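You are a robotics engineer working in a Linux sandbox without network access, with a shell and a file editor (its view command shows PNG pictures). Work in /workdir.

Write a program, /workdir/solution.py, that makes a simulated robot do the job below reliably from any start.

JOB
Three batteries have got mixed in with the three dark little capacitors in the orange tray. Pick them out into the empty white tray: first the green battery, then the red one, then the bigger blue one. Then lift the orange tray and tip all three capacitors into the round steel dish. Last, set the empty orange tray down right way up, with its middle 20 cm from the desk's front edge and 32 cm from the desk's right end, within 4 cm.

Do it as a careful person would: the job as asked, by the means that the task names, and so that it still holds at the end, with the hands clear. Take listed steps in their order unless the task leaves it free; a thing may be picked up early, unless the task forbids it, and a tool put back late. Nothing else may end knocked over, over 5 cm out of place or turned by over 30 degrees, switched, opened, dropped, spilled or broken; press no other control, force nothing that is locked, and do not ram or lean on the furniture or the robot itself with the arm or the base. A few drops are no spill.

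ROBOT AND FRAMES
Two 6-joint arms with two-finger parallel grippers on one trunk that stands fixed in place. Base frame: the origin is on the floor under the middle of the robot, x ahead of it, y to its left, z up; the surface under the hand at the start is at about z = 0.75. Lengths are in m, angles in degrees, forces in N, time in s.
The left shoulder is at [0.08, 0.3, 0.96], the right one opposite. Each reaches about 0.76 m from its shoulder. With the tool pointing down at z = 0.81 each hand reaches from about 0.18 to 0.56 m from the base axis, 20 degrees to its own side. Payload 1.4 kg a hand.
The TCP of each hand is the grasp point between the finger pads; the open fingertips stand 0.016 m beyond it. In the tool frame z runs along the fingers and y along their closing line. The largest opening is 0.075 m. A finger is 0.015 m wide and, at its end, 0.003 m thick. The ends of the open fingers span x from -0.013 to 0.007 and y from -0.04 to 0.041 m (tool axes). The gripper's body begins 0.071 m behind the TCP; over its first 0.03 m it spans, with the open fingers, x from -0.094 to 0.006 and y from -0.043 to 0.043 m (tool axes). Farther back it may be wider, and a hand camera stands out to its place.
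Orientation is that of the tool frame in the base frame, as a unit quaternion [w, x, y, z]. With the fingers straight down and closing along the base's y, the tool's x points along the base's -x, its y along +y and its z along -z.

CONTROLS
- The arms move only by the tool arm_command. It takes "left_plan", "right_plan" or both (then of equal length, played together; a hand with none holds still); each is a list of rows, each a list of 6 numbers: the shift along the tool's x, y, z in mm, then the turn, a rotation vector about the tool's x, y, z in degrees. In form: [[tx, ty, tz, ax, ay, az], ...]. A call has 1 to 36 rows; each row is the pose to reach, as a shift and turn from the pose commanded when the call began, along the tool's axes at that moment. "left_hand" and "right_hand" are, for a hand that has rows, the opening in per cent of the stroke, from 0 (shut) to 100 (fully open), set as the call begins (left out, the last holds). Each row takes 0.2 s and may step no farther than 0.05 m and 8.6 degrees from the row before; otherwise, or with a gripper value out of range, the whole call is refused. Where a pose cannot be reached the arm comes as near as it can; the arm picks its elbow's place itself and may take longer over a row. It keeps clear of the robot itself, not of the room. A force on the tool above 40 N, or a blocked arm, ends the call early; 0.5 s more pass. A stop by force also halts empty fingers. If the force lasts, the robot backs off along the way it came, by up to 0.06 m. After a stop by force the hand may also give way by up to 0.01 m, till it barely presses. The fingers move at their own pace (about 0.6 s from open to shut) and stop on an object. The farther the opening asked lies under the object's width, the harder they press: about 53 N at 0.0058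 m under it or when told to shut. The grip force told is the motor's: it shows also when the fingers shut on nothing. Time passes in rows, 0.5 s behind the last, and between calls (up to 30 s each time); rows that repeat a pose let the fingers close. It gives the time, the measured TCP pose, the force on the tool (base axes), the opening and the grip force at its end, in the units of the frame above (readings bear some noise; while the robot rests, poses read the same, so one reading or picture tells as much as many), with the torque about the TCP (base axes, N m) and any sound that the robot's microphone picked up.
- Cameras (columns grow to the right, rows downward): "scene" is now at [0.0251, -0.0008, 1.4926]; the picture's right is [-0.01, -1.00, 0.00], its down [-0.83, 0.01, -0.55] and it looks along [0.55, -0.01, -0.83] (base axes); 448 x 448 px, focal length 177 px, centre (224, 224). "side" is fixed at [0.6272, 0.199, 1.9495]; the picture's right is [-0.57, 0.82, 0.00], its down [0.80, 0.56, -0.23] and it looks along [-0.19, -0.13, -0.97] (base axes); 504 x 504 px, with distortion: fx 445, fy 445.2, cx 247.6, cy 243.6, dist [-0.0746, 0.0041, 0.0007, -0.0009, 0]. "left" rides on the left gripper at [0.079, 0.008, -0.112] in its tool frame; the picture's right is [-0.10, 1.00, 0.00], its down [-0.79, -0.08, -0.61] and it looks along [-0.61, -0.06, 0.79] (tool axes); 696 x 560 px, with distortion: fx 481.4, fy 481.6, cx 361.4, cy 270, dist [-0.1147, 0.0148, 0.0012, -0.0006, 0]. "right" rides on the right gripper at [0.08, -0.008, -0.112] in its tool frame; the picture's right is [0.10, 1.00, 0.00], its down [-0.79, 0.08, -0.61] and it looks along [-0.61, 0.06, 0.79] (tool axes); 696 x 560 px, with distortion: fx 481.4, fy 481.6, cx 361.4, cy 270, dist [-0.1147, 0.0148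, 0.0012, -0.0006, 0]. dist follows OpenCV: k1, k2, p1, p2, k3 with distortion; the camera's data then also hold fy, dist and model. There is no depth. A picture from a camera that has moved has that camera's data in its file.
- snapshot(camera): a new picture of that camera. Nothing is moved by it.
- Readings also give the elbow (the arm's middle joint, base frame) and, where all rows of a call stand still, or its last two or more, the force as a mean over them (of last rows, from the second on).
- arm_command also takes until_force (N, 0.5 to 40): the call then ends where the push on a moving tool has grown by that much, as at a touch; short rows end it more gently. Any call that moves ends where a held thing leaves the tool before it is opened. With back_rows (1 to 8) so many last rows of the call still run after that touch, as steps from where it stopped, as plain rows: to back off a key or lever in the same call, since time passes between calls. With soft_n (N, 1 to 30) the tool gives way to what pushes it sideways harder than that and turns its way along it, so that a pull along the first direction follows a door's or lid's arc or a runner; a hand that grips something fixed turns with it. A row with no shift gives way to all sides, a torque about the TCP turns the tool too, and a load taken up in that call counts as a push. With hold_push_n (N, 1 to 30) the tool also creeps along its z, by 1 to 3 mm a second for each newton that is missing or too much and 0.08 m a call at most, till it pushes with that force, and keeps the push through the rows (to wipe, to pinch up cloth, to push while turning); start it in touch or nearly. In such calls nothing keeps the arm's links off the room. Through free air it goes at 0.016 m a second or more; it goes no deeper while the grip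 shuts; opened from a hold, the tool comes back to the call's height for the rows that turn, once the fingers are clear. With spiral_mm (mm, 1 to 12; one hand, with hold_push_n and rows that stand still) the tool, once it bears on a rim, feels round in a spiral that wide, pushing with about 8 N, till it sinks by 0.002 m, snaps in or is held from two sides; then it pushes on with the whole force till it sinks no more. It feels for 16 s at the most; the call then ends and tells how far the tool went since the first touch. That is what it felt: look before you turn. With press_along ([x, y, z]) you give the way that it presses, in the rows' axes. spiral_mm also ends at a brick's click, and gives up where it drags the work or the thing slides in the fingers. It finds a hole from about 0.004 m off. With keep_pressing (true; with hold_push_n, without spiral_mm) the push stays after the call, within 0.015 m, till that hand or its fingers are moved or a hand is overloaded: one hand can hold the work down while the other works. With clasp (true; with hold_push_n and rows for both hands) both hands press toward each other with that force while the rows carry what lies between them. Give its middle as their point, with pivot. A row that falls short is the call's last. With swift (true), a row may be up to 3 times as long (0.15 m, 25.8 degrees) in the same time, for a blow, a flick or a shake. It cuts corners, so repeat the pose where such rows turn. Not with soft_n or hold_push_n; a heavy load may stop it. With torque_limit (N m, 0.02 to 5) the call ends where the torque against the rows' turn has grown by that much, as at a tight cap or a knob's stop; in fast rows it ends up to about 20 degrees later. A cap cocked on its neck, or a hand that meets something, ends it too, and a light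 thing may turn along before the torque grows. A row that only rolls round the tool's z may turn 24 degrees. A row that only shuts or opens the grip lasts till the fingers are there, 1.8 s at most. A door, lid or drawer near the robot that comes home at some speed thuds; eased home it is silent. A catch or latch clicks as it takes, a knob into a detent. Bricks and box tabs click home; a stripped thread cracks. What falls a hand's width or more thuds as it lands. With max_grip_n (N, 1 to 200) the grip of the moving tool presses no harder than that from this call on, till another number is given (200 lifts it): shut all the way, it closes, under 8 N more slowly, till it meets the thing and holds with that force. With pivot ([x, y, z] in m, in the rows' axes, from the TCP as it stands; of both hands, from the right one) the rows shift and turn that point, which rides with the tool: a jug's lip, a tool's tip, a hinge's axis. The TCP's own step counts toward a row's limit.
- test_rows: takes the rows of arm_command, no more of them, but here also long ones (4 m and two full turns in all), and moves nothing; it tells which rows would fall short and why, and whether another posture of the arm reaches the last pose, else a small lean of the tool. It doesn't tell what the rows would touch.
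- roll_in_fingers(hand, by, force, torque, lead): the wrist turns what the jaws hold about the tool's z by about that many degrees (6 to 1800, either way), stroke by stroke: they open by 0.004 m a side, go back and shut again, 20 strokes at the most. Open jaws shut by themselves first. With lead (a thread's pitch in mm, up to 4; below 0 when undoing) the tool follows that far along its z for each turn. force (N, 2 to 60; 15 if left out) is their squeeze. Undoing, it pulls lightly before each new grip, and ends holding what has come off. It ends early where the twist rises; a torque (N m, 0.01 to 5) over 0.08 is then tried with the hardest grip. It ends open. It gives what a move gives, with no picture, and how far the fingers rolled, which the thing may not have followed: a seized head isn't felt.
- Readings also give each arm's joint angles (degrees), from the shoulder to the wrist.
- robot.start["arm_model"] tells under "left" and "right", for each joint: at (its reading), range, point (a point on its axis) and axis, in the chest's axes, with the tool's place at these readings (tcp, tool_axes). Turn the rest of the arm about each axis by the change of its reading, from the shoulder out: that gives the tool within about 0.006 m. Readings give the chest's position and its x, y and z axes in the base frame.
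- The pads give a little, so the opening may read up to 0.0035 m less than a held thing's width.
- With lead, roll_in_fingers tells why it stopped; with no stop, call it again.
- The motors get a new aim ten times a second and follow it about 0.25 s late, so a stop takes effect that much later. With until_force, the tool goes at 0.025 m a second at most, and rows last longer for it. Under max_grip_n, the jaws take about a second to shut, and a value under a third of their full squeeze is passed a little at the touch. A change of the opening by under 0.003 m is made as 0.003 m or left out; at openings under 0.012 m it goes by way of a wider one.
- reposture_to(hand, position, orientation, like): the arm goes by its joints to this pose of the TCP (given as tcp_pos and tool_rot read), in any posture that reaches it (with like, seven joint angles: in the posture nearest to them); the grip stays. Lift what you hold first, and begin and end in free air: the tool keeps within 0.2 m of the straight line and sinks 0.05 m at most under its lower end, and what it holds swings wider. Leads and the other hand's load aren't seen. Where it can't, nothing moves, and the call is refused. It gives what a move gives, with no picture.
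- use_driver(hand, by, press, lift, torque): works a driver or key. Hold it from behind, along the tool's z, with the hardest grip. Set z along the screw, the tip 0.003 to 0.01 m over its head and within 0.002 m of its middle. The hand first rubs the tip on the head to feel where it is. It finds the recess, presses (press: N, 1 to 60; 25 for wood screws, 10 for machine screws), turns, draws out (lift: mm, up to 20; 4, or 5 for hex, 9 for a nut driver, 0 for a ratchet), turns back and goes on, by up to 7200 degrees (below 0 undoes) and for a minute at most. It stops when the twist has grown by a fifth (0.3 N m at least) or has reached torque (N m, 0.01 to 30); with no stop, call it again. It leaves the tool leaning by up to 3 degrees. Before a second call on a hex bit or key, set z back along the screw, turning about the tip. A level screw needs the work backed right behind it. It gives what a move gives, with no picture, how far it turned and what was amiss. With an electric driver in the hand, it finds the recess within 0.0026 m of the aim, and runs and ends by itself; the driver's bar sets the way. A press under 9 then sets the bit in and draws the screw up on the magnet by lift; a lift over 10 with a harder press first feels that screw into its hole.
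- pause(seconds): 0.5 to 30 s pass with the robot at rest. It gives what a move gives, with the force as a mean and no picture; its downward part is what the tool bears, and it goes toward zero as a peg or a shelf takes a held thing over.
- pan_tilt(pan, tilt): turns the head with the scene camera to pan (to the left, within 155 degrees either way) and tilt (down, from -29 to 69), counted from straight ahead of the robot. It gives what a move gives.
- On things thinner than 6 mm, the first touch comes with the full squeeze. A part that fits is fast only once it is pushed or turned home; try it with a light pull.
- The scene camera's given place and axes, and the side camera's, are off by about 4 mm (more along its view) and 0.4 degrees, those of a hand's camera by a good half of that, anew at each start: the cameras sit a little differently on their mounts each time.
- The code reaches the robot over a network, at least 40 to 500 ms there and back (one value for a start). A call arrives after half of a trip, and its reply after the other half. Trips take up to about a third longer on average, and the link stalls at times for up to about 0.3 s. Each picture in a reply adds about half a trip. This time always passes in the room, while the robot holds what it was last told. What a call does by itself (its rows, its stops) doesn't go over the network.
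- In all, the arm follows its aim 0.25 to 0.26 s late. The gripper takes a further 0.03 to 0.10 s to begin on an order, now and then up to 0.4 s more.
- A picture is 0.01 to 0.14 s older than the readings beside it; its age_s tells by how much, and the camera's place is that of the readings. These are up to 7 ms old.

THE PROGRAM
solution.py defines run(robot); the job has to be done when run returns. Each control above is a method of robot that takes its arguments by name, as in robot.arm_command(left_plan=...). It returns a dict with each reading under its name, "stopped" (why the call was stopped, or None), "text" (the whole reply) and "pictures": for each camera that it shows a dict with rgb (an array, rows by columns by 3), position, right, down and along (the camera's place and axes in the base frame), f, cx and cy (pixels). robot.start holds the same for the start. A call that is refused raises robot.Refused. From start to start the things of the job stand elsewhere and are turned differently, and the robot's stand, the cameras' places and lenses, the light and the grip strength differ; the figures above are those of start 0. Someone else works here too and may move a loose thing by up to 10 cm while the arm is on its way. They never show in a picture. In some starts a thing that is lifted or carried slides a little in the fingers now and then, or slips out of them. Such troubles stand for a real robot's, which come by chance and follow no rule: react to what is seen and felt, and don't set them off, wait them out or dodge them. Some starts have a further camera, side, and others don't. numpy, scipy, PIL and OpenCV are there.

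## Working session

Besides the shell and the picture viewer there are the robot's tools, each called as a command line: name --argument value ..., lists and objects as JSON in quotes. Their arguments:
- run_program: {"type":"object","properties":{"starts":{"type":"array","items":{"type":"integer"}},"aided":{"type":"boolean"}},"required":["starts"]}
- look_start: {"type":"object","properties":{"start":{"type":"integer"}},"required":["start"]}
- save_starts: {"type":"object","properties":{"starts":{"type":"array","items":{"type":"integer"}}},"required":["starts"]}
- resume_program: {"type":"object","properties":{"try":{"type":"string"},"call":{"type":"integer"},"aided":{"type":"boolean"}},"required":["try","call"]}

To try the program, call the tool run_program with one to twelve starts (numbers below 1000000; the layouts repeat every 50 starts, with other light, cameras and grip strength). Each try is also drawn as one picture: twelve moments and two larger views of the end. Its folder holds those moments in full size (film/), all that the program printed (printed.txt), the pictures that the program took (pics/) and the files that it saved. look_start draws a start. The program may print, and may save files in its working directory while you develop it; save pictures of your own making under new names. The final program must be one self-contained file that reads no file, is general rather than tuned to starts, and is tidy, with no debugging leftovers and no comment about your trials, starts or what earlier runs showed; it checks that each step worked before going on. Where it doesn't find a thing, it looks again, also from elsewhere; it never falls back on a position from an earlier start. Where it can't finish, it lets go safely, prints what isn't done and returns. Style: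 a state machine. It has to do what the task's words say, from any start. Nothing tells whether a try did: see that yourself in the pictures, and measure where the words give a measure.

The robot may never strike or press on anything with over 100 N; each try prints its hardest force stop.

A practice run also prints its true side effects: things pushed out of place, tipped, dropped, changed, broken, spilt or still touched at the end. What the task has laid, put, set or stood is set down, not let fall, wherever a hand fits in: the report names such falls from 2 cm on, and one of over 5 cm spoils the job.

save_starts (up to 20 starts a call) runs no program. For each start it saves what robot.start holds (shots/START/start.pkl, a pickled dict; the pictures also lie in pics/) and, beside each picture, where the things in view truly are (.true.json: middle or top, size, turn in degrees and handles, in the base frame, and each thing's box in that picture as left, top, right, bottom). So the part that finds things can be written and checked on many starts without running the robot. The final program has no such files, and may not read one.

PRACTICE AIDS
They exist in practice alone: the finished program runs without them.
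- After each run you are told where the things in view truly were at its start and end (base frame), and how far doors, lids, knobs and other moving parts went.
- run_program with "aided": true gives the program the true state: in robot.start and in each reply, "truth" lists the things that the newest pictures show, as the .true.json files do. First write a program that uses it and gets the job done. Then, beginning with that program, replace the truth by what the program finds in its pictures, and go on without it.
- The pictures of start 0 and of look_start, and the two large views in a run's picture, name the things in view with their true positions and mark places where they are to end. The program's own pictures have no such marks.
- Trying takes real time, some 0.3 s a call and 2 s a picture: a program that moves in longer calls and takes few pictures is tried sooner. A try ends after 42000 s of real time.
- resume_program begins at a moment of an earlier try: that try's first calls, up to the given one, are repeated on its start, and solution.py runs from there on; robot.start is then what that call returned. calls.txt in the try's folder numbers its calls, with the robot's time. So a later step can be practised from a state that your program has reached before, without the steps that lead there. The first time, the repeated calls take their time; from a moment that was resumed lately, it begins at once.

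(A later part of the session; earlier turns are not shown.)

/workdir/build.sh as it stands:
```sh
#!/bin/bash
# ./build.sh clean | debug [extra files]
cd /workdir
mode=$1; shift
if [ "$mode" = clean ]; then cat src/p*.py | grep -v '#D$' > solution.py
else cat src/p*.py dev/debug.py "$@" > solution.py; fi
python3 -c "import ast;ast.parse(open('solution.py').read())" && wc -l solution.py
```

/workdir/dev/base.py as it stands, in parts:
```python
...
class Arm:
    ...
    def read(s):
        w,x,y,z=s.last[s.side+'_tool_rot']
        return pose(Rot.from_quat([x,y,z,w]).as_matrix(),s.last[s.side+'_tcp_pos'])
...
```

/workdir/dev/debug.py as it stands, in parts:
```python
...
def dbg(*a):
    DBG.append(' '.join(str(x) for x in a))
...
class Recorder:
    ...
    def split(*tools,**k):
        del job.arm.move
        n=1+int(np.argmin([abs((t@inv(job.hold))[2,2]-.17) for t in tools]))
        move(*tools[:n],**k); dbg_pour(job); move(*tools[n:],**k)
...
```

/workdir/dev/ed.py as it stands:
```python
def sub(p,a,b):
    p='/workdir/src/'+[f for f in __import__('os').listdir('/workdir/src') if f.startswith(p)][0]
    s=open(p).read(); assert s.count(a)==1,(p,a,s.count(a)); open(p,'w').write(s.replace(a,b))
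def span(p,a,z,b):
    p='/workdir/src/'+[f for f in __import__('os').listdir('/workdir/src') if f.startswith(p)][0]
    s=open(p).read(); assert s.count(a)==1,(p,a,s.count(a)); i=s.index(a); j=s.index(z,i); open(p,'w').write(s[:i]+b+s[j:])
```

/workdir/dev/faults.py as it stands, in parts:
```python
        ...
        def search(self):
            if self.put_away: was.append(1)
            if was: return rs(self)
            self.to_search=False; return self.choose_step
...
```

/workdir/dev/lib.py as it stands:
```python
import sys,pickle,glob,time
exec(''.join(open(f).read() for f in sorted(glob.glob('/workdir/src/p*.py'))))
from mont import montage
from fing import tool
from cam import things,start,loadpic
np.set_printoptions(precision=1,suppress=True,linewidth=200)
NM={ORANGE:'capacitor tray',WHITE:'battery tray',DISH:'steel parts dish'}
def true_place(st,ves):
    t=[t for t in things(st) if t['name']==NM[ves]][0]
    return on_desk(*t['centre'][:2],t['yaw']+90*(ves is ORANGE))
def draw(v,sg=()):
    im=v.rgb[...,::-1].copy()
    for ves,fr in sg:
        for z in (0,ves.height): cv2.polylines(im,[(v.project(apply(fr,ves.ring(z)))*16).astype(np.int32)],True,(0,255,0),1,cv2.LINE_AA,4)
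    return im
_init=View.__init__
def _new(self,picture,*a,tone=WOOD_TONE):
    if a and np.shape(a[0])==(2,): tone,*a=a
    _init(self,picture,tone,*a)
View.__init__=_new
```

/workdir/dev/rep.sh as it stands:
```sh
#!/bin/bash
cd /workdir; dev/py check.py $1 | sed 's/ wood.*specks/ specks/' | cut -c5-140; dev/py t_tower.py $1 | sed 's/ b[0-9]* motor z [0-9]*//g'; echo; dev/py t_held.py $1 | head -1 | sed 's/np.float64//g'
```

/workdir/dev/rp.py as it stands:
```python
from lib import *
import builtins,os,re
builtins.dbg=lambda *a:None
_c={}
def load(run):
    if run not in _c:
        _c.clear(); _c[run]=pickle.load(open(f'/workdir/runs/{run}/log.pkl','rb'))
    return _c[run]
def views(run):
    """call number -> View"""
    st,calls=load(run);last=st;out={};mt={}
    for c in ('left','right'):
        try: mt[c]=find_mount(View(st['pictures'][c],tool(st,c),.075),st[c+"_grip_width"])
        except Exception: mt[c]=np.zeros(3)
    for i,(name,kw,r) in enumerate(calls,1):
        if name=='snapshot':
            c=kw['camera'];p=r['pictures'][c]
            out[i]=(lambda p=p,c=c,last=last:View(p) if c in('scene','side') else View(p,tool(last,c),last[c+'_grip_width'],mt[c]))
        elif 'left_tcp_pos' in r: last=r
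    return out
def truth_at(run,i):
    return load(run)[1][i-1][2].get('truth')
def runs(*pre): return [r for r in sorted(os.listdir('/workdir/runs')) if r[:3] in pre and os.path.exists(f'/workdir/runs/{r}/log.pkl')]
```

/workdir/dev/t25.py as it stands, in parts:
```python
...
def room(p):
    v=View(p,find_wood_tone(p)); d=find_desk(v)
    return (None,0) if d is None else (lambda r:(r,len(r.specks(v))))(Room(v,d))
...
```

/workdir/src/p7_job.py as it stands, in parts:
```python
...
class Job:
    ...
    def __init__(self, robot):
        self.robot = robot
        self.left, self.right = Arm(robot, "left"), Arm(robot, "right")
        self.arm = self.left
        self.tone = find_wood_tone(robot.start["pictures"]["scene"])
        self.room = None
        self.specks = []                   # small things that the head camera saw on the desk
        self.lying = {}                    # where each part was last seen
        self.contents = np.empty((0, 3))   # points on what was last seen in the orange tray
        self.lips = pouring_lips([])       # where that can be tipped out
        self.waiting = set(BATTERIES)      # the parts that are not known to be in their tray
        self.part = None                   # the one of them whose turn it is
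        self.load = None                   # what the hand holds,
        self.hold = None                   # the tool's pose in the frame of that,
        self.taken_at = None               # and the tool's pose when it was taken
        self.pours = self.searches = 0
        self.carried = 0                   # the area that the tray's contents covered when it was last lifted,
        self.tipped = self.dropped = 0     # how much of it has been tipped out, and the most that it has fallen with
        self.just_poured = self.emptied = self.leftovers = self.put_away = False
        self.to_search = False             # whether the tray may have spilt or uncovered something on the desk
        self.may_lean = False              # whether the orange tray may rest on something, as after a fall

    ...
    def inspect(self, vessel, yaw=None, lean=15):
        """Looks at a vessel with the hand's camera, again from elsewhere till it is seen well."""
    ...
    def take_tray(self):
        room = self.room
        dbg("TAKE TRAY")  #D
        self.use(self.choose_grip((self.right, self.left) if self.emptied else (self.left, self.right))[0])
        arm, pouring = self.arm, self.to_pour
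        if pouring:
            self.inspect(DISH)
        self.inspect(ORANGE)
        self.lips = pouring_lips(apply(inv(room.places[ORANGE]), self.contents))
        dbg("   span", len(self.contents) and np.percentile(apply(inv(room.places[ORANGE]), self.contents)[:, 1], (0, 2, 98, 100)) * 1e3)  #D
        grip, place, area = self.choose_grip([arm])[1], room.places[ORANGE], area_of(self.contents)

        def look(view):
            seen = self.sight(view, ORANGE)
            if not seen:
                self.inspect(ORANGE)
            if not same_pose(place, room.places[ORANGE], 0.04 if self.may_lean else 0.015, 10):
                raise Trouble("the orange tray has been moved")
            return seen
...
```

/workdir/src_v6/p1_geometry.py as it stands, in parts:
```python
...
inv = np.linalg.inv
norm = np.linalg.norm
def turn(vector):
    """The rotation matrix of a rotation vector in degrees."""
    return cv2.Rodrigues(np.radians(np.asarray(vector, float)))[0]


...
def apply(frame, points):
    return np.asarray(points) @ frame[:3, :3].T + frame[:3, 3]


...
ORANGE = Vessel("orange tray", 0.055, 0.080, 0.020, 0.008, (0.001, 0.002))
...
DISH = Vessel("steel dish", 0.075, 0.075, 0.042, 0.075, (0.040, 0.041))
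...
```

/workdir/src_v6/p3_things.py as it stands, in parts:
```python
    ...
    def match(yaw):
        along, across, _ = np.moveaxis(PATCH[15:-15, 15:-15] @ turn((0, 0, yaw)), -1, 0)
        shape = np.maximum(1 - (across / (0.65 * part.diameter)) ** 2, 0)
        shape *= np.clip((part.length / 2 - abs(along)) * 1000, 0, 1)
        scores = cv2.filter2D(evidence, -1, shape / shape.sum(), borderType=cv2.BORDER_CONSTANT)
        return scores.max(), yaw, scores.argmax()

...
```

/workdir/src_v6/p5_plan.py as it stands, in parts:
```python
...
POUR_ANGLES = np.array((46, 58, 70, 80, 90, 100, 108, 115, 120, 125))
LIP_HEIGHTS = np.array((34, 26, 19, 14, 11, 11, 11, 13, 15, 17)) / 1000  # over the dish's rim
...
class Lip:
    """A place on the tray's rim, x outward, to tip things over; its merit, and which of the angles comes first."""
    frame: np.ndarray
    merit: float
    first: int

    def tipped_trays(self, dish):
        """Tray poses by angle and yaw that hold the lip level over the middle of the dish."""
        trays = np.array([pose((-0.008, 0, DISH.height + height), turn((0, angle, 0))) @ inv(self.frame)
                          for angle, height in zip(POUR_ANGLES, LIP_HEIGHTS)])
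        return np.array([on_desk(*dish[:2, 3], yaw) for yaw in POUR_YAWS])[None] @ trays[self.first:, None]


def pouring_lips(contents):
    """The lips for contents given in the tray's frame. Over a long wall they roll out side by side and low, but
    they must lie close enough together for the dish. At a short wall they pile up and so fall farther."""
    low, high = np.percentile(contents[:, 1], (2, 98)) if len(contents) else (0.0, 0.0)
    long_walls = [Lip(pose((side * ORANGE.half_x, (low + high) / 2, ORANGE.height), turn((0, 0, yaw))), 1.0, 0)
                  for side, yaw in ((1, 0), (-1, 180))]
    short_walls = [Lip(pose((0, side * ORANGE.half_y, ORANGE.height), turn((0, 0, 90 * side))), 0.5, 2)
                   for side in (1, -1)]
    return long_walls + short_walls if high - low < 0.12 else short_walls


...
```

View /workdir/dev/m1.png

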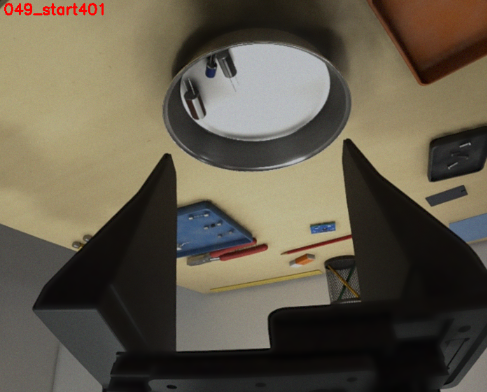

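```bash
cd /workdir && sed -n '/TAKE TRAY/,$p' runs/050_start402/dbg.txt | grep -E 'POUR|steel|pour|grip|held|snap scene|span' | cut -c1-260 | head -30; cat src/p4*
```

```text
   grip left 0.67 (array([ 6.5, 78.5, 20.5]), array([ 5.7,  0. , -8.2]))
   sight steel dish [566.5 -44.8] yaw 71.6 s0.99 d0.9 e[-4.5 -6.1 12.3] TRUE [563. -29. 771.] 99.0 0
   span [-62.1 -60.   47.4  50. ]
   grip left 0.4 (array([-53.5,  17.2,  22.5]), array([-0. , -3.4, -9.4]))
   held 1.0 [-1.3 -0.4  2.4] [ 0.   0.1 -0.1]
POUR
  #95 snap scene
   pour 0.4 7
  #98 snap scene
  #99 snap scene
   POURERR l [  4.   -1.  -37.7] tilt 62 70 gap -20 dish [563. -29.] lag [-0.4  2.1 -7.4] err [ 0.3 -3.6  3.9] caps [-11. -21.  40.] [-10. -29.  34.] [-18. -50.  51.]
  #101 snap scene
   POURERR l [ -1.5  -2.2 -40. ] tilt 72 80 gap -28 dish [563. -29.] lag [  2.9   3.  -15.3] err [ 0.3 -3.6  3.9] caps [-15. -19.  29.] [-14. -27.  23.] [-19. -49.  41.]
  #104 snap scene
   POURERR l [-20.4  -3.4 -25.3] tilt 115 120 gap -13 dish [572. -28.] lag [-3.9  6.2 -0.7] err [ 0.3 -3.6  3.9] caps [32. -7. 19.] [-2. -6. 18.] [ 26. -47.  20.]
   held 1.0 [-0.8 -0.1  0.2] [-0.  -0.1  0. ]
   sight steel dish [572.4 -43. ] yaw 70.4 s0.99 d1.0 e[-4.2 -5.4  9.1] TRUE [572. -28. 771.] 89.0 0
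  #119 snap scene
   grip right 1.0 (array([ -8.5, -78.5,  20.5]), array([ 5.7,  0. , -8.2]))
   span 0
   grip right 1.0 (array([-33.5, -78.5,  20.5]), array([ 5.7,  0. , -8.2]))
   held 1.0 [7.1 0.9 1.1] [-0.2  0.   0.3]
   held 1.0 [-0.8  0.1  1. ] [ 0.3 -0.5 -0.1]
  #149 snap scene
  #150 snap scene


# ---------------------------------------------------------------- the arms

HAND_BALLS = np.array(  # x, y, z and radius in the tool frame: the camera and the gripper's body
    [(0.082, 0, -0.115, 0.022), (0.04, 0, -0.125, 0.012)]
    + [(x, y, -0.081, 0.010) for x in (-0.086, -0.044, -0.002) for y in (-0.04, 0, 0.04)]
    + [(-0.044, 0, -0.12, 0.045), (-0.044, 0, -0.17, 0.04)])
WRIST_BALLS = np.array([(-0.06, 0, 0, 0.038), (0, 0, -0.07, 0.045)])  # the motors, in the frame of the wrist link
TIP_BALLS = np.array([(0, y, z, r) for y in (-0.018, 0.018) for z, r in ((0.008, 0.008), (-0.03, 0.02))]
                     + [(-0.04, y, -0.045, 0.015) for y in (-0.012, 0.012)])


class Linkage:
    """An arm's kinematics. Its joints: swing, shoulder, elbow, wrist pitch, wrist yaw, roll."""

    def __init__(self, start, side):
        model = start["arm_model"][side]
        points = np.array(model["point"]) @ np.array(start["chest axes"]) + start["chest position"]
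        tcp = np.array(model["tcp"]) @ np.array(start["chest axes"]) + start["chest position"]
        tool = np.array(model["tool_axes"]) @ np.array(start["chest axes"])
        self.foot = np.array((*points[0, :2], points[1, 2]))
        self.shoulder_offset = norm(points[1] - self.foot)
        self.upper, self.fore = norm(points[3] - points[1]), norm(points[4] - points[3])
        cross = points[6] + tool[2] * ((points[5] - points[6]) @ tool[2])
        self.wrist = norm(cross - points[4])
        self.cross = tool @ (cross - tcp)
        bend = np.arccos((points[3] - points[1]) @ (points[4] - points[3]) / self.upper / self.fore)
        self.elbow_zero = model["at"][3] - np.degrees(bend)
        ranges = np.array(model["range"], float)
        self.limits = np.array([(-100, 100), ranges[1], (self.elbow_zero + 15, ranges[3, 1]), ranges[4],
                                ranges[5] - ranges[5].mean(), ranges[6]])

    def wrist_link(self, tools):
        """The swing and the pitch (radians) of the wrist link for tool poses, and its frames where the axes cross."""
        cross, z = tools[..., :3, 3] + tools[..., :3, :3] @ self.cross, tools[..., :3, 2]
        swing = np.arctan2(cross[..., 1] - self.foot[1], cross[..., 0] - self.foot[0])
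        pitch = np.arctan2(-z[..., 0] * np.cos(swing) - z[..., 1] * np.sin(swing), -z[..., 2]) + np.pi
        sideways = np.stack([-np.sin(swing), np.cos(swing), 0 * swing], -1)
        along = np.stack([np.sin(pitch) * np.cos(swing), np.sin(pitch) * np.sin(swing), np.cos(pitch)], -1)
        return swing, pitch, np.stack([np.cross(sideways, along), sideways, along, cross], -1)

    def joints(self, tools):
        """The joint angles for tool poses; out of reach, the elbow's falls under its limit."""
        swing, pitch, links = self.wrist_link(tools)
        unrolled, sideways, cross = links[..., 0], links[..., 1], links[..., 3] - self.foot
        x, z = tools[..., :3, 0], tools[..., :3, 2]
        roll = np.arctan2((x * np.cross(z, unrolled)).sum(-1), (x * unrolled).sum(-1))
        out = norm(cross[..., :2], axis=-1) - self.shoulder_offset - self.wrist * np.sin(pitch)
        up = cross[..., 2] - self.wrist * np.cos(pitch)
        cosine = (out ** 2 + up ** 2 - self.upper ** 2 - self.fore ** 2) / (2 * self.upper * self.fore)
        bend = np.arccos(np.clip(cosine, -1, 1)) - np.maximum(cosine - 1, 0)
        shoulder = np.arctan2(out, up) - np.arctan2(self.fore * np.sin(bend), self.upper + self.fore * np.cos(bend))
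        yaw = np.arcsin(np.clip((z * sideways).sum(-1), -1, 1))
        angles = np.degrees(np.stack([swing, shoulder, bend, pitch - shoulder - bend, yaw, roll], -1))
        return angles + (0, 0, self.elbow_zero, -self.elbow_zero, 0, 0)

    def tool(self, joints):
        swing, shoulder, elbow, pitch, yaw, roll = joints
        frame = pose(self.foot, turn((0, 0, swing))) @ pose((self.shoulder_offset, 0, 0))
        for angle, length in ((shoulder, self.upper), (elbow - self.elbow_zero, self.fore),
                              (pitch + self.elbow_zero, self.wrist)):
            frame = frame @ pose(rotation=turn((0, angle, 0))) @ pose((0, 0, length))
        return frame @ pose(rotation=turn((-yaw, 0, 0)) @ turn((0, 0, roll))) @ pose(-self.cross)

    def margin(self, tools):
        """How many degrees the tightest joint has left."""
        joints = self.joints(tools)
        return np.minimum(joints - self.limits[:, 0], self.limits[:, 1] - joints).min(-1)

    def clearance(self, room, tools, balls=HAND_BALLS):
        """The room that is left round the wrist and round balls that ride with the tool."""
        return np.minimum(room_for(room, tools, balls), room_for(room, self.wrist_link(tools)[2], WRIST_BALLS))

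    def raised(self, tool, height):
        """A higher pose, drawn toward the shoulder where the arm cannot go straight up."""
        inward = -heading(bearing(tool[:3, 3] - self.foot))
        ends = np.array([shifted(tool, *inward[:2] * height * part, height) for part in (0, 0.25, 0.5, 1)])
        return ends[np.minimum(self.margin(ends), 3).argmax()]


def balls_at(frames, balls):
    return np.swapaxes(frames[..., :3, :3] @ balls[:, :3].T + frames[..., :3, 3:], -1, -2)


def room_for(room, frames, balls, **options):
    """The clearance of the balls in each of the frames."""
    return (room.clearance(balls_at(frames, balls), **options) - balls[:, 3]).min(-1)


def ease(linkage, room, tools):
    """How comfortable tool poses are: 1 is ample for both joints and clearance, under 0 is impossible."""
    return np.minimum(linkage.margin(tools) / 12, linkage.clearance(room, tools) / 0.02)


def grip_pose(point, yaw, lean):
    """The hand with its fingertips standing on a point."""
    tool = hand_pose((0, 0, 0), yaw, lean)
    lowest = apply(tool, ((0.006, 0, 0.016), (-0.010, 0, 0.016)))[:, 2].min()
    middle = apply(tool, (-0.002, 0, 0.012))
    return shifted(tool, point[0] - middle[0], point[1] - middle[1], point[2] - lowest)


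DETOURS = np.array(list(itertools.product(np.arange(0, 0.19, 0.015), np.arange(0, 0.13, 0.02))))  # up, inward


def cheapest_chain(first, links):
    """The cost and the columns of the cheapest way through rows; a link gives the costs [to, from] of a row."""
    total, steps = first, []
    for link in links:
        options = total + link
        steps.append(options.argmin(1))
        total = options.min(1)
    columns = [total.argmin()]
    for step in reversed(steps):
        columns.insert(0, step[columns[0]])
    return total.min(), columns


def plan_route(linkage, room, start, end, balls, wanted):
    """A way between tool poses that bulges up and toward the shoulder to keep the wanted clearance, or None."""
    straight = [start] + between(start, end, 0.015, 5)
    by_joints = [linkage.tool(angles) for angles in np.linspace(*linkage.joints(np.array([start, end])), len(straight))]
    jump = 1e9 * (abs(DETOURS[:, None] - DETOURS).max(-1) > 0.021)
    ends_only = 1e9 * DETOURS.any(1)
    best = (1e3, None)
    for line in (straight, by_joints):
        line = np.array([start] * 10 + line[1:-1] + [end] * 10)
        inward = linkage.foot[:2] - line[:, :2, 3]
        tools = np.repeat(line[:, None], len(DETOURS), 1)
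        tools[..., :2, 3] += (inward / norm(inward, axis=1, keepdims=True))[:, None] * DETOURS[:, 1:]
        tools[..., 2, 3] += DETOURS[:, 0]
        clear, margin = linkage.clearance(room, tools, balls), linkage.margin(tools)
        barred = (clear < min(0.006, clear[[0, -1], 0].min() - 0.003)) | (margin < min(2, margin[[0, -1], 0].min() - 1))
        toll = 1 + 60 * np.maximum(1 - clear / wanted, 0) ** 2 + 15 * np.maximum(1 - margin / 12, 0) ** 2 + 1e6 * barred
        links = []
        for row in range(1, len(line)):
            swing = norm(turn_vector(line[row - 1, :3, :3].T @ line[row, :3, :3])) * 0.002
            length = np.hypot(norm(tools[row, :, None, :3, 3] - tools[row - 1, :, :3, 3], axis=-1), swing)
            links.append(length * (toll[row][:, None] + toll[row - 1]) / 2 + jump)
        links[-1] += ends_only[:, None]
        cost, columns = cheapest_chain(ends_only, links)
        if cost < 0.8 * best[0]:
            best = (cost, tools[np.arange(len(line)), columns])
    return best[1]


def paced(poses, step, sweep):
    """Poses along a chain of poses, evenly spaced by step or sweep at the most, without its first."""
    fine = [poses[0]]
    for tool in poses[1:]:
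        fine += between(fine[-1], tool, step / 5, sweep / 5)
    gone = np.cumsum([max(norm((after - before)[:3, 3]) / step, norm(turn_vector(inv(before) @ after)) / sweep)
                      for before, after in zip(fine, fine[1:])])
    marks = np.linspace(0, gone[-1], int(np.ceil(gone[-1])) + 1)[1:-1]
    return [fine[1 + abs(gone - mark).argmin()] for mark in marks] + [poses[-1]]
```

```bash
cd /workdir && grep -H POURERR runs/*/dbg.txt | sed 's/runs\///; s/\/dbg.txt: *POURERR//; s/dish \[[^]]*\]//; s/caps.*//' | tr -s ' ' | awk '{k=$1; c[k]++; if (c[k]<=1) print}' | cut -c1-140 | tail -70
```

```text
037_start103 r [-1.4 -2. -2.7] tilt 47 46 gap 18 lag [-0.9 -3.5 -1. ] err [-2. -1.1 3.1] 
037_start116 l [-2.2 -2.5 -4.3] tilt 44 46 gap 15 lag [ 0.9 -0.8 -0.7] err [-2. -1.4 1.7] 
037_start134 r [ 0.3 -4.1 -13. ] tilt 44 46 gap 6 lag [ 1.1 -2.5 -4.6] err [ 1.4 -0.3 1.4] 
037_start35 l [-0.1 -6.3 -4.5] tilt 70 70 gap 7 lag [ 3.2 -2.2 3. ] err [0.5 0.3 0.7] 
037_start42 l [ 6.4 -2.1 -14.8] tilt 43 46 gap 6 lag [ 0.5 -3.4 -1.2] err [-2.2 0.1 3.2] 
037_start6 l [-3.6 0.3 -6.3] tilt 69 70 gap 7 lag [-0.1 -3.5 0.3] err [-1.6 1.2 1.5] 
038_start16 l [ 2.8 -4.5 -5.6] tilt 41 46 gap 11 lag [ 3.6 0.9 -5.5] err [-0.7 0. -4. ] 
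038_start22 l [ 8.5 -1.5 -2.9] tilt 42 46 gap 12 lag [ 2.7 2.9 -2.5] err [ 0.2 3.2 -5.8] 
038_start40 l [ 201.1 47.4 -102.2] tilt 0 46 gap -42 lag [ 0.8 -0. 0.4] err [-2. -0.8 3.5] 
038_start9 l [ 186.8 122.8 -101.6] tilt 0 46 gap -42 lag [ 3.3 -0.9 3.8] err [ 0.4 -0.2 3. ] 
039_start11 l [ 7.8 -5.1 -4.1] tilt 43 46 gap 15 lag [ 3.3 -0.6 3.3] err [-1.2 -0.8 2.5] 
039_start16 l [ 2.9 -6. -5.3] tilt 41 46 gap 11 lag [ 3.5 0.6 -6.6] err [-0.7 0.1 -4.4] 
039_start22 l [ 8.9 1.9 -1.8] tilt 42 46 gap 13 lag [ 4.8 3.1 -3.8] err [ 0.2 3.1 -5.8] 
039_start27 l [ 1.6 2.5 -6.9] tilt 44 46 gap 16 lag [3.1 1.4 1.9] err [-0.2 -2.4 6.2] 
039_start40 r [ -3.4 -5.1 -15.7] tilt 43 46 gap 11 lag [-0.3 -2. -1.1] err [ 4.5 -1.7 9.1] 
039_start9 l [-1. -0.5 -4.3] tilt 45 46 gap 17 lag [-0. -0.8 2.2] err [-1. -1.5 1.7] 
043_start160 l [ 4.6 -1. 0.3] tilt 45 46 gap 19 lag [4. 0.5 3.1] err [ 1.5 0.6 -1.9] 
043_start163 l [ 3.6 0. -10.3] tilt 41 46 gap 17 lag [3. 1.7 1.8] err [-1.9 -2.1 7.7] 
043_start171 l [ 0.9 0.2 -2.9] tilt 41 46 gap 22 lag [ 3.2 -0.6 5.2] err [-2.8 0.1 2.3] 
050_start402 l [ 4. -1. -37.7] tilt 62 70 gap -20 lag [-0.4 2.1 -7.4] err [ 0.3 -3.6 3.9] 
```

```bash
cd /workdir && grep -H POURERR runs/*/dbg.txt | sed 's/runs\///; s/\/dbg.txt: *POURERR//; s/dish \[[^]]*\]//; s/caps.*//; s/err.*//' | tr -s ' ' | grep -v 'tilt 0 ' | grep -v ' 46 gap' | cut -c1-110; ls runs | cut -c1-3 | uniq -c | tr -s ' \n' ' '; cd dev; cat > t26.py <<'E'
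from rp import *
V=views('050_start402'); st,calls=load('050_start402')
t=[cv2.resize(V[i]().rgb[110:260,170:320,::-1],None,fx=3,fy=3,interpolation=cv2.INTER_CUBIC) for i in (99,101,104)]
cv2.imwrite('m1.png',np.hstack(t))
E
./py t26.py
```

```text
037_start103 r [-0.6 -0.6 -7.4] tilt 80 80 gap 0 lag [-1. -2.2 -9. ] 
037_start103 r [-1.5 -0.4 -0.6] tilt 119 120 gap 12 lag [-3.9 -5.1 -3. ] 
037_start116 l [ -4.5 -2.8 -10.4] tilt 79 80 gap -3 lag [-1.1 -2.7 -8. ] 
037_start116 l [3.1 6.3 2.2] tilt 123 125 gap 17 lag [0.2 0.1 1.1] 
037_start134 r [-0.6 -1.2 -8.4] tilt 77 80 gap 1 lag [ 1.5 -0.6 -1.4] 
037_start134 r [-8.4 0.2 -7.8] tilt 122 125 gap 7 lag [-1.5 -1. -3.5] 
037_start35 l [-0.1 -6.3 -4.5] tilt 70 70 gap 7 lag [ 3.2 -2.2 3. ] 
037_start35 l [ 2. -0. -28.] tilt 77 80 gap -18 lag [ 4.2 2. -19.4] 
037_start35 l [-6.6 -1. -3.3] tilt 125 125 gap 12 lag [-2.7 3.9 2.7] 
037_start42 l [-1.9 4.5 -8.4] tilt 77 80 gap -1 lag [-0.6 2.1 5. ] 
037_start42 l [-15.4 1. -11.8] tilt 122 125 gap -1 lag [-2.2 -1.1 0.9] 
037_start6 l [-3.6 0.3 -6.3] tilt 69 70 gap 7 lag [-0.1 -3.5 0.3] 
037_start6 l [ 1.6 0.9 -35. ] tilt 77 80 gap -27 lag [ 2.1 -0.5 -27.5] 
037_start6 l [-10.1 1.3 -14.3] tilt 117 120 gap -3 lag [-5.5 -1.1 -7.6] 
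038_start16 l [-0.6 -1.9 -9.4] tilt 75 80 gap -2 lag [ 2.4 2.9 -5.2] 
038_start16 l [-8.8 -3.9 -9.6] tilt 115 120 gap 1 lag [-0.1 1.4 -2.6] 
038_start16 l [ 4.8 -2.9 -3.4] tilt 77 80 gap 5 lag [ 2. 0.2 -0.8] 
038_start16 l [-3.4 -2.3 -9.6] tilt 117 120 gap 1 lag [-0.5 1.7 -3.2] 
038_start16 l [-2.5 -1. -7.4] tilt 80 80 gap -1 lag [-1.5 -0.9 -5.3] 
038_start16 l [-1.6 2.7 -3.8] tilt 125 125 gap 10 lag [-2.6 -2.2 -3.1] 
038_start16 l [-2.7 -0.6 -9.4] tilt 76 80 gap 0 lag [ 0.9 -0.7 1.6] 
038_start16 l [-12.9 0.5 -10.1] tilt 111 115 gap 0 lag [-0.9 1.2 -0.6] 
038_start22 l [ 2.4 0.3 -8.4] tilt 75 80 gap 2 lag [ 0.6 1.3 -1.4] 
038_start22 l [-12.9 13.2 -11.8] tilt 121 125 gap 2 lag [-0.4 2.8 -2. ] 
038_start22 l [ 1.3 2.1 -5.4] tilt 75 80 gap 5 lag [0.4 0.7 1.4] 
038_start22 l [-14.7 14.5 -12.8] tilt 120 125 gap 1 lag [-0.2 2.5 -1.5] 
038_start40 l [-5.2 3.7 -9.4] tilt 77 80 gap 1 lag [ 0.5 3.8 -4.3] 
038_start40 l [-8.7 -2.8 -3.6] tilt 118 120 gap 9 lag [-2.3 -0.8 -2.1] 
038_start9 r [-3. -9. -5.4] tilt 81 80 gap -1 lag [ 0.3 -1.4 4.9] 
038_start9 r [-11.2 -13.3 -8.6] tilt 121 120 gap -1 lag [-1.3 -1.2 3.7] 
039_start11 l [ -0.1 -4.2 -14.4] tilt 77 80 gap -12 lag [ 1.2 1.1 -1.5] 
039_start11 l [-12.2 -8.6 -15.8] tilt 122 125 gap -9 lag [-1.4 1.9 -2.4] 
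039_start16 l [-0.6 -2.4 -9.4] tilt 75 80 gap -2 lag [ 2.3 2.6 -6.7] 
039_start16 l [-7.8 -4.4 -6.6] tilt 115 120 gap 4 lag [-0.4 1.7 -1.4] 
039_start16 l [-0.3 2. -8.4] tilt 76 80 gap 0 lag [1.8 0.7 0.4] 
039_start16 l [-11.6 2.3 -11.6] tilt 116 120 gap 0 lag [-1. 2.1 -3.2] 
039_start22 l [ 6. 3.5 -7.4] tilt 75 80 gap 3 lag [ 3.4 0.7 -1.8] 
039_start22 l [-6.4 3.2 -9.8] tilt 120 125 gap 3 lag [-1.6 -1.4 -2.1] 
039_start22 l [ 3. -4.3 10.6] tilt 80 80 gap 17 lag [ 0.1 -1.2 -0.1] 
039_start22 l [ 4.7 -6.3 13.9] tilt 115 115 gap 21 lag [-2.8 0.7 -0.6] 
039_start27 l [-6.4 0.7 -9.4] tilt 78 80 gap -4 lag [ 1. 1.7 -2.6] 
039_start27 l [-12.2 -6.9 -0.8] tilt 123 125 gap 12 lag [-1.9 2.4 1.2] 
039_start40 r [-9.2 3.4 -8.4] tilt 77 80 gap -1 lag [-0.5 1.6 2.7] 
039_start40 r [-14.2 6.5 -6.8] tilt 122 125 gap 6 lag [-1. -1.7 -1.6] 
039_start9 l [-2.9 2. -8.4] tilt 79 80 gap 1 lag [ 0.2 0.5 -2.4] 
039_start9 l [-6.3 3.1 -9.8] tilt 120 125 gap 3 lag [-1.6 0.3 -2.2] 
043_start160 l [-0.2 1.7 -9.4] tilt 79 80 gap 0 lag [ 0.2 2.3 -8.8] 
043_start160 l [-2.2 0.4 0.4] tilt 119 120 gap 14 lag [-3.3 3.1 -2. ] 
043_start163 l [-16. -5.6 -10.4] tilt 77 80 gap 0 lag [-4.4 -3.6 3.7] 
043_start163 l [-23.2 -3.3 -11.8] tilt 121 125 gap 0 lag [-2.2 2.8 0.1] 
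043_start171 l [-7.9 1.7 -4.4] tilt 74 80 gap 4 lag [0.4 0.3 1.4] 
043_start171 l [-15.4 2.7 -2.6] tilt 115 120 gap 8 lag [-3.3 2. -1.6] 
050_start402 l [ 4. -1. -37.7] tilt 62 70 gap -20 lag [-0.4 2.1 -7.4] 
050_start402 l [ -1.5 -2.2 -40. ] tilt 72 80 gap -28 lag [ 2.9 3. -15.3] 
050_start402 l [-20.4 -3.4 -25.3] tilt 115 120 gap -13 lag [-3.9 6.2 -0.7] 
 1 004 4 005 1 006 2 007 2 008 4 009 10 010 2 011 10 012 10 013 8 014 6 015 12 016 10 020 12 021 4 022 5 023 12 024 12 025 2 026 2 027 1 028 2 029 2 030 2 031 12 032 1 033 1 034 1 035 1 036 6 037 4 038 6 039 12 040 12 041 12 042 3 043 12 044 12 045 1 046 1 048 4 049 1 050 
```

View /workdir/dev/m1.png

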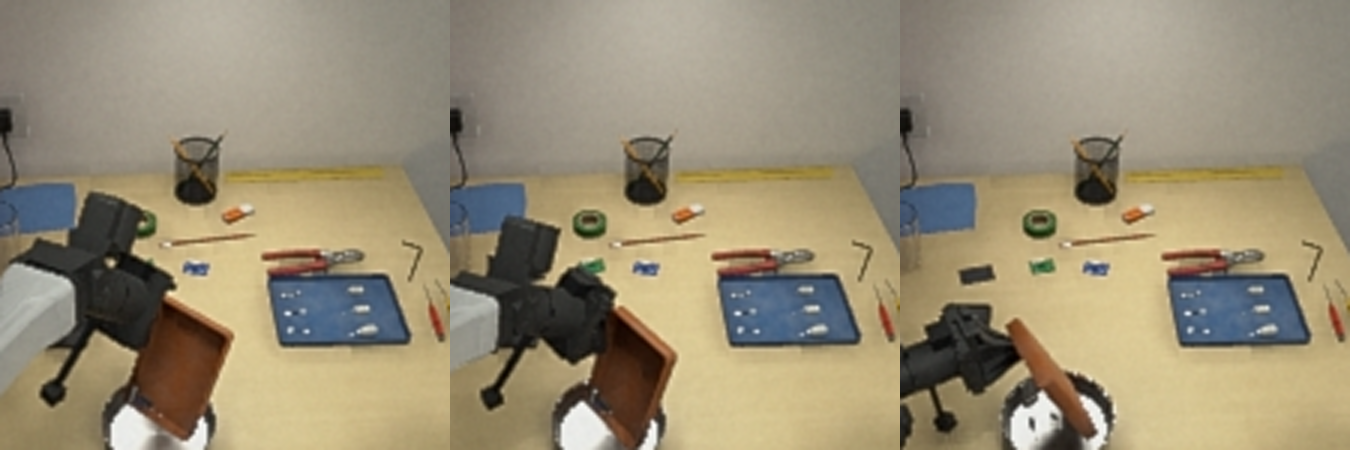

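```bash
cd /workdir && sed -n '/^POUR/,/^SET DOWN/p' runs/050_start402/dbg.txt | cut -c1-150; for r in 037_start6 037_start35; do sed -n '/^POUR/,/^SET DOWN/p' runs/$r/dbg.txt | grep -v snap | cut -c1-150; done
```

```text
POUR
  #95 snap scene
   dish wood 0.01
   pour 0.4 7
  #96 l n36 t137.3 aim[625.3 -19.3 931.5] lag[-1.8  5.8 -9.6] [1.3 1.2 0.8] w2.3 F[-2.8  2.5 -2.1] m10 
  #97 l n3 t138.5 aim[628.1 -24.2 907.6] lag[-1.  -1.9 -7.4] [ 0.2  0.8 -0.2] w2.3 F[ 7.7 -5.3  1.4] m15 
  #98 snap scene
   dish wood 0.004
  #99 snap scene
   POURERR l [  4.   -1.  -37.7] tilt 62 70 gap -20 dish [563. -29.] lag [-0.4  2.1 -7.4] err [ 0.3 -3.6  3.9] caps [-11. -21.  40.] [-10. -29.  34.] 
  #100 l n11 t141.6 aim[621.3 -27.7 902.2] lag[ -4.2   0.5 -15.3] [1.3 2.  0.3] w2.3 F[ 0.9 -1.5  0. ] m35 
  #101 snap scene
   POURERR l [ -1.5  -2.2 -40. ] tilt 72 80 gap -28 dish [563. -29.] lag [  2.9   3.  -15.3] err [ 0.3 -3.6  3.9] caps [-15. -19.  29.] [-14. -27.  23
  #102 l n24 t147.2 aim[599.1  17.2 888.2] lag[-6.8 -3.9 -2.4] [ 0.8  1.7 -1.8] w2.3 F[-5.   0.8  3.4] m8 
  #103 l n9 t149.6 aim[599.1  17.2 888.2] lag[-4.2 -6.  -0.7] [ 0.6  0.8 -1.3] w2.3 F[-0.8 -0.7  2.1] m8 
  #104 snap scene
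   POURERR l [-20.4  -3.4 -25.3] tilt 115 120 gap -13 dish [572. -28.] lag [-3.9  6.2 -0.7] err [ 0.3 -3.6  3.9] caps [32. -7. 19.] [-2. -6. 18.] [ 26
  #105 l n12 t152.9 aim[628.1 -24.2 918.7] lag[-3.2  4.4 -3.5] [ 0.6  0.3 -0. ] w2.3 F[-13.8   8.1  -2.9] m13 
   tipped 874 874
SET DOWN
POUR
   dish wood 0.0
   pour 0.33 7
  #90 l n32 t148.7 aim[707.1 -79.9 962.2] lag[-0.3  3.4  0.3] [0.3 1.2 0.7] w2.2 F[ 0.3 -0.2  1.3] m12 
   dish wood 0.0
   POURERR l [-3.6  0.3 -6.3] tilt 69 70 gap 7 dish [647. -95.] lag [-0.1 -3.5  0.3] err [-1.6  1.2  1.5] caps [-25. -36.  68.] [-27. -17.  69.] [-28.
  #93 l n7 t152.0 aim[680.6 -83.4 962.4] lag[ -2.2   0.2 -27.5] [ 1.6  3.  -0.2] w2.2 F[ 7.3 -4.6 -4. ] m34 
   POURERR l [  1.6   0.9 -35. ] tilt 77 80 gap -27 dish [647. -95.] lag [  2.1  -0.5 -27.5] err [-1.6  1.2  1.5] caps [-15. -34.  29.] [-18.  -6.  38
  #95 l n21 t157.5 aim[575.1 -97.3 942.9] lag[ 2.4 -0.6 -8.2] [0.8 2.  0.2] w2.2 F[-2.3  1.8  2.8] m2 
  #96 l n9 t160.1 aim[575.1 -97.3 942.9] lag[ 5.3  1.8 -7.6] [1.  1.9 0.5] w2.2 F[-2.8  3.5  2.5] m2 
   POURERR l [-10.1   1.3 -14.3] tilt 117 120 gap -3 dish [647. -95.] lag [-5.5 -1.1 -7.6] err [-1.6  1.2  1.5] caps [  9. -42.  19.] [  1. -14.  18.]
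  #98 l n10 t163.4 aim[707.1 -79.9 975.7] lag[-4.7  1.4 -3.2] [0.9 0.6 0.2] w2.2 F[-9.   4.4 -0.9] m10 
SET DOWN
POUR
   dish wood 0.0
   pour 0.4 8
  #83 l n36 t120.7 aim[601.6 -52.8 927.8] lag[-2.9  5.7 -5. ] [0.8 1.2 0.6] w2.3 F[-11.8   8.1  -2.1] m17 
  #84 l n3 t121.9 aim[610.9 -58.9 904.4] lag[-1.7  3.5  3. ] [0.3 0.5 0.5] w2.3 F[ 2.  -0.8  0.7] m14 
   dish wood 0.0
   POURERR l [-0.1 -6.3 -4.5] tilt 70 70 gap 7 dish [548. -81.] lag [ 3.2 -2.2  3. ] err [0.5 0.3 0.7] caps [-27. -56.  76.] [-26.  -6.  70.] [-26. -2
  #87 l n11 t125.0 aim[604.2 -63.8 902.7] lag[ -4.4   1.6 -19.4] [1.7 2.5 0.4] w2.3 F[ 5.6 -4.3 -0.5] m38 
   POURERR l [  2.  -0. -28.] tilt 77 80 gap -18 dish [548. -81.] lag [  4.2   2.  -19.4] err [0.5 0.3 0.7] caps [-18. -48.  49.] [-18.   3.  44.] [-1
  #89 l n32 t132.1 aim[597.2 -29.4 887.5] lag[-3.1 -1.5 -2.1] [ 1.1  0.6 -0.7] w2.3 F[-8.9  0.1  3.8] m3 
  #90 l n8 t134.3 aim[597.2 -29.4 887.5] lag[-3.5 -3.2  2.7] [ 0.6  0.1 -0.7] w2.3 F[-5.9  0.2  2.6] m3 
   POURERR l [-6.6 -1.  -3.3] tilt 125 125 gap 12 dish [548. -81.] lag [-2.7  3.9  2.7] err [0.5 0.3 0.7] caps [  6. -45.  19.] [ -3. -13.  18.] [ 38.
  #92 l n14 t137.8 aim[610.9 -58.9 918.7] lag[-1.3  2.8 -1.4] [ 0.4  0.2 -0.4] w2.3 F[-4.6  3.1 -1.2] m10 
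SET DOWN
```

```bash
cd /workdir && cat > dev/t27.py <<'E'
import glob,re,numpy as np
np.set_printoptions(precision=1,suppress=True,linewidth=200)
num=lambda s:np.array(re.findall(r'-?[\d.]+',s),float)
R=[]
for f in sorted(glob.glob('/workdir/runs/*/dbg.txt')):
    L=open(f).read().split('\n'); d=None; first=True; hist={'l':[],'r':[]}; side='l'
    for l in L:
        if m:=re.match(r'  #\d+ ([lr]) ',l): side=m[1]
        if (m:=re.search(r'sight (\w+).* s([\d.]+) .*e\[([^]]*)\]',l)) and float(m[2])>.85:
            hist[side].append(num(m[3]))
            if m[1]=='steel': d=num(m[3])
        if l=='POUR': first=True
        if first and (m:=re.search(r'POURERR (.) \[([^]]*)\] tilt (\d+) (\d+).*lag \[([^]]*)\] err \[([^]]*)\]',l)):
            first=False
            if int(m[3])==0: continue
            h=num(m[2])-num(m[5]); R.append((h[2],num(m[6])[2],d[2],np.mean(hist[side],0)[2],d[1],num(m[6])[1],np.mean(hist[side],0)[1],int(m[3])-int(m[4])))
            print(f.split('/')[3],m[1],m[4],np.array(R[-1]))
R=np.array(R)
for j,n in enumerate('last dish mean dishtilt lasttilt meantilt'.split(),1):
    k=np.polyfit(R[:,j],R[:,0],1); print(n,k.round(2),(R[:,0]-np.polyval(k,R[:,j])).std().round(1),R[:,0].std().round(1))
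E
dev/py t27.py
```

```text
037_start103 r 46 [-1.7  3.1 -0.7  1.5 -0.3 -1.1 -0.9  1. ]
037_start116 l 46 [-3.6  1.7  1.8  0.4  0.3 -1.4 -0.1 -2. ]
037_start134 r 46 [-8.4  1.4  0.   1.1 -0.2 -0.3 -0.2 -2. ]
037_start35 l 70 [-7.5  0.7  2.   1.4 -0.7  0.3 -0.   0. ]
037_start42 l 46 [-13.6   3.2  -0.8   0.7  -0.4   0.1   0.2  -3. ]
037_start6 l 70 [-6.6  1.5  1.3  0.5  0.2  1.2  0.8 -1. ]
038_start16 l 46 [-0.1 -4.  -7.2 -0.8  0.   0.   0.1 -5. ]
038_start16 l 46 [ 2.   0.4 -6.3 -1.5  0.6  3.   0.5 -3. ]
038_start16 l 46 [-2.9 10.3  3.2  0.9  0.7  1.1  0.8  0. ]
038_start16 l 46 [-8.5 -1.6  2.2  1.2  0.4 -0.   0.4 -4. ]
038_start22 l 46 [-0.4 -5.8 -7.5 -4.5  2.4  3.2  2.5 -4. ]
038_start22 l 46 [ 0.2 -0.5 -2.  -3.2  2.9 -2.1  1.5 -4. ]
038_start40 l 46 [-6.6  3.1  1.3  1.9 -1.2 -1.1 -0.5 -2. ]
038_start9 r 46 [-9.8  6.3  2.   3.4 -1.5 -3.  -1.5  1. ]
039_start11 l 46 [-7.4  2.5  2.2  2.7 -1.4 -0.8 -2.1 -3. ]
039_start16 l 46 [ 1.3 -4.4 -8.1 -0.9  0.1  0.1  0.1 -5. ]
039_start16 l 46 [-7.8  1.5  2.1  0.7  0.3  0.2  0.1 -4. ]
039_start22 l 46 [ 2.  -5.8 -8.  -4.4  2.5  3.1  2.6 -4. ]
039_start22 l 46 [ 5.2 -4.4 -2.3 -4.4  3.   1.5  2.4  1. ]
039_start27 l 46 [-8.8  6.2  4.4  4.5 -2.2 -2.4 -2.3 -2. ]
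039_start40 r 46 [-14.6   9.1   4.2   7.2  -2.5  -1.7  -1.9  -3. ]
039_start9 l 46 [-6.5  1.7  1.9  1.8 -1.  -1.5 -0.4 -1. ]
043_start160 l 46 [-2.8 -1.9  0.5 -0.9 -1.1  0.6  0.6 -1. ]
043_start163 l 46 [-12.1   7.7   2.8   3.6  -1.4  -2.1  -2.   -5. ]
043_start171 l 46 [-8.1  2.3  0.6  1.2 -0.3  0.1 -0.1 -5. ]
050_start402 l 70 [-30.3   3.9  12.3   8.5  -6.1  -3.6  -4.8  -8. ]
last [-0.9 -4.7] 5.7 7.0
dish [-1.3 -6. ] 4.0 7.0
mean [-1.9 -4.4] 3.5 7.0
dishtilt [ 3.2 -5.2] 3.6 7.0
lasttilt [ 2.5 -5.4] 5.4 7.0
meantilt [ 3.6 -5.5] 4.0 7.0
```

```bash
cd /workdir && cat > dev/e5.py <<'E'
from ed import *
sub('p5','''    merit: float
    first: int

''','''    merit: float
    first: int
    sag: float  # how much lower than its readings the hand truly is over the dish

''')
sub('p5','''for angle, height in zip(POUR_ANGLES, LIP_HEIGHTS)])''','''for angle, height in zip(POUR_ANGLES, LIP_HEIGHTS + self.sag)])''')
sub('p5','def pouring_lips(contents):','def pouring_lips(contents, sag):')
sub('p5','turn((0, 0, yaw))), 1.0, 0)','turn((0, 0, yaw))), 1.0, 0, sag)')
sub('p5','turn((0, 0, 90 * side))), 0.5, 2)','turn((0, 0, 90 * side))), 0.5, 2, sag)')
sub('p7','self.lips = pouring_lips([])       # where','self.lips = pouring_lips([], 0.0)  # where')
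sub('p7','''            self.inspect(DISH)
        self.inspect(ORANGE)
        self.lips = pouring_lips(apply(inv(room.places[ORANGE]), self.contents))
''','''            self.inspect(DISH)
        sag = np.clip(1.3 * arm.errors[2], 0, 0.016)  # a little more with the hand level than with it pointing down
        self.inspect(ORANGE)
        self.lips = pouring_lips(apply(inv(room.places[ORANGE]), self.contents), sag)
''')
E
dev/py e5.py && ./build.sh debug && awk 'length>120 && !/#D$/' src/*.py; cat > dev/t28.py <<'E'
import glob,re,numpy as np
num=lambda s:np.array(re.findall(r'-?[\d.]+',s),float)
R=[]
for f in sorted(glob.glob('/workdir/runs/0[34]*/dbg.txt')):
    t=open(f).read()
    m=re.search(r'sight steel dish \[([^]]*)\].*e\[([^]]*)\](?:.*\n)+?   pour ([\d.]+) (\d+)(?:.*\n)+?   sight steel dish \[([^]]*)\]',t)
    if m: R.append((f.split('/')[3],round(num(m[2])[2],1),m[3],m[4],round(np.linalg.norm(num(m[1])-num(m[5])),1)))
print(len(R)); print(np.percentile([r[1] for r in R],(0,10,50,90,100)))
for r in sorted(R,key=lambda r:-r[1])[:12]: print(r)
print('short',[ (r[1],r[4]) for r in R if int(r[3])<=8 and float(r[2])<=.4])
print('moved',[r for r in R if r[4]>8])
E
dev/py t28.py | sed 's/np.float64//g'
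```

```text
1809 solution.py
64
[-8.1  -4.64  0.9   4.35 11.5 ]
('041_start152', (11.5), '0.59', '8', (1.4))
('049_start402', (8.8), '0.4', '7', (19.5))
('044_start180', (8.7), '0.8', '9', (1.2))
('031_start30', (8.2), '0.8', '6', (1.0))
('044_start179', (5.2), '0.8', '10', (2.2))
('039_start27', (4.5), '0.8', '10', (2.1))
('041_start149', (4.5), '0.8', '9', (1.6))
('044_start177', (4.0), '0.8', '10', (3.0))
('041_start154', (3.3), '0.8', '9', (1.2))
('049_start403', (3.3), '0.4', '7', (0.9))
('043_start163', (2.8), '0.8', '10', (9.5))
('040_start145', (2.3), '0.8', '9', (10.9))
short [((2.0), (1.6)), ((1.3), (3.3)), ((2.2), (1.0)), ((1.6), (1.9)), ((0.9), (2.0)), ((-4.7), (3.1)), ((8.8), (19.5)), ((3.3), (0.9))]
moved [('030_start22', (-1.9), '0.8', '6', (13.7)), ('030_start40', (1.7), '0.8', '7', (9.5)), ('031_start40', (1.3), '0.8', '7', (10.3)), ('039_start40', (-2.1), '0.8', '10', (11.4)), ('040_start136', (1.7), '0.8', '10', (93.3)), ('040_start143', (1.3), '0.8', '10', (57.8)), ('040_start145', (2.3), '0.8', '9', (10.9)), ('041_start148', (-4.1), '0.8', '10', (8.6)), ('043_start163', (2.8), '0.8', '10', (9.5)), ('044_start176', (-0.9), '0.8', '10', (97.3)), ('049_start402', (8.8), '0.4', '7', (19.5))]
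```

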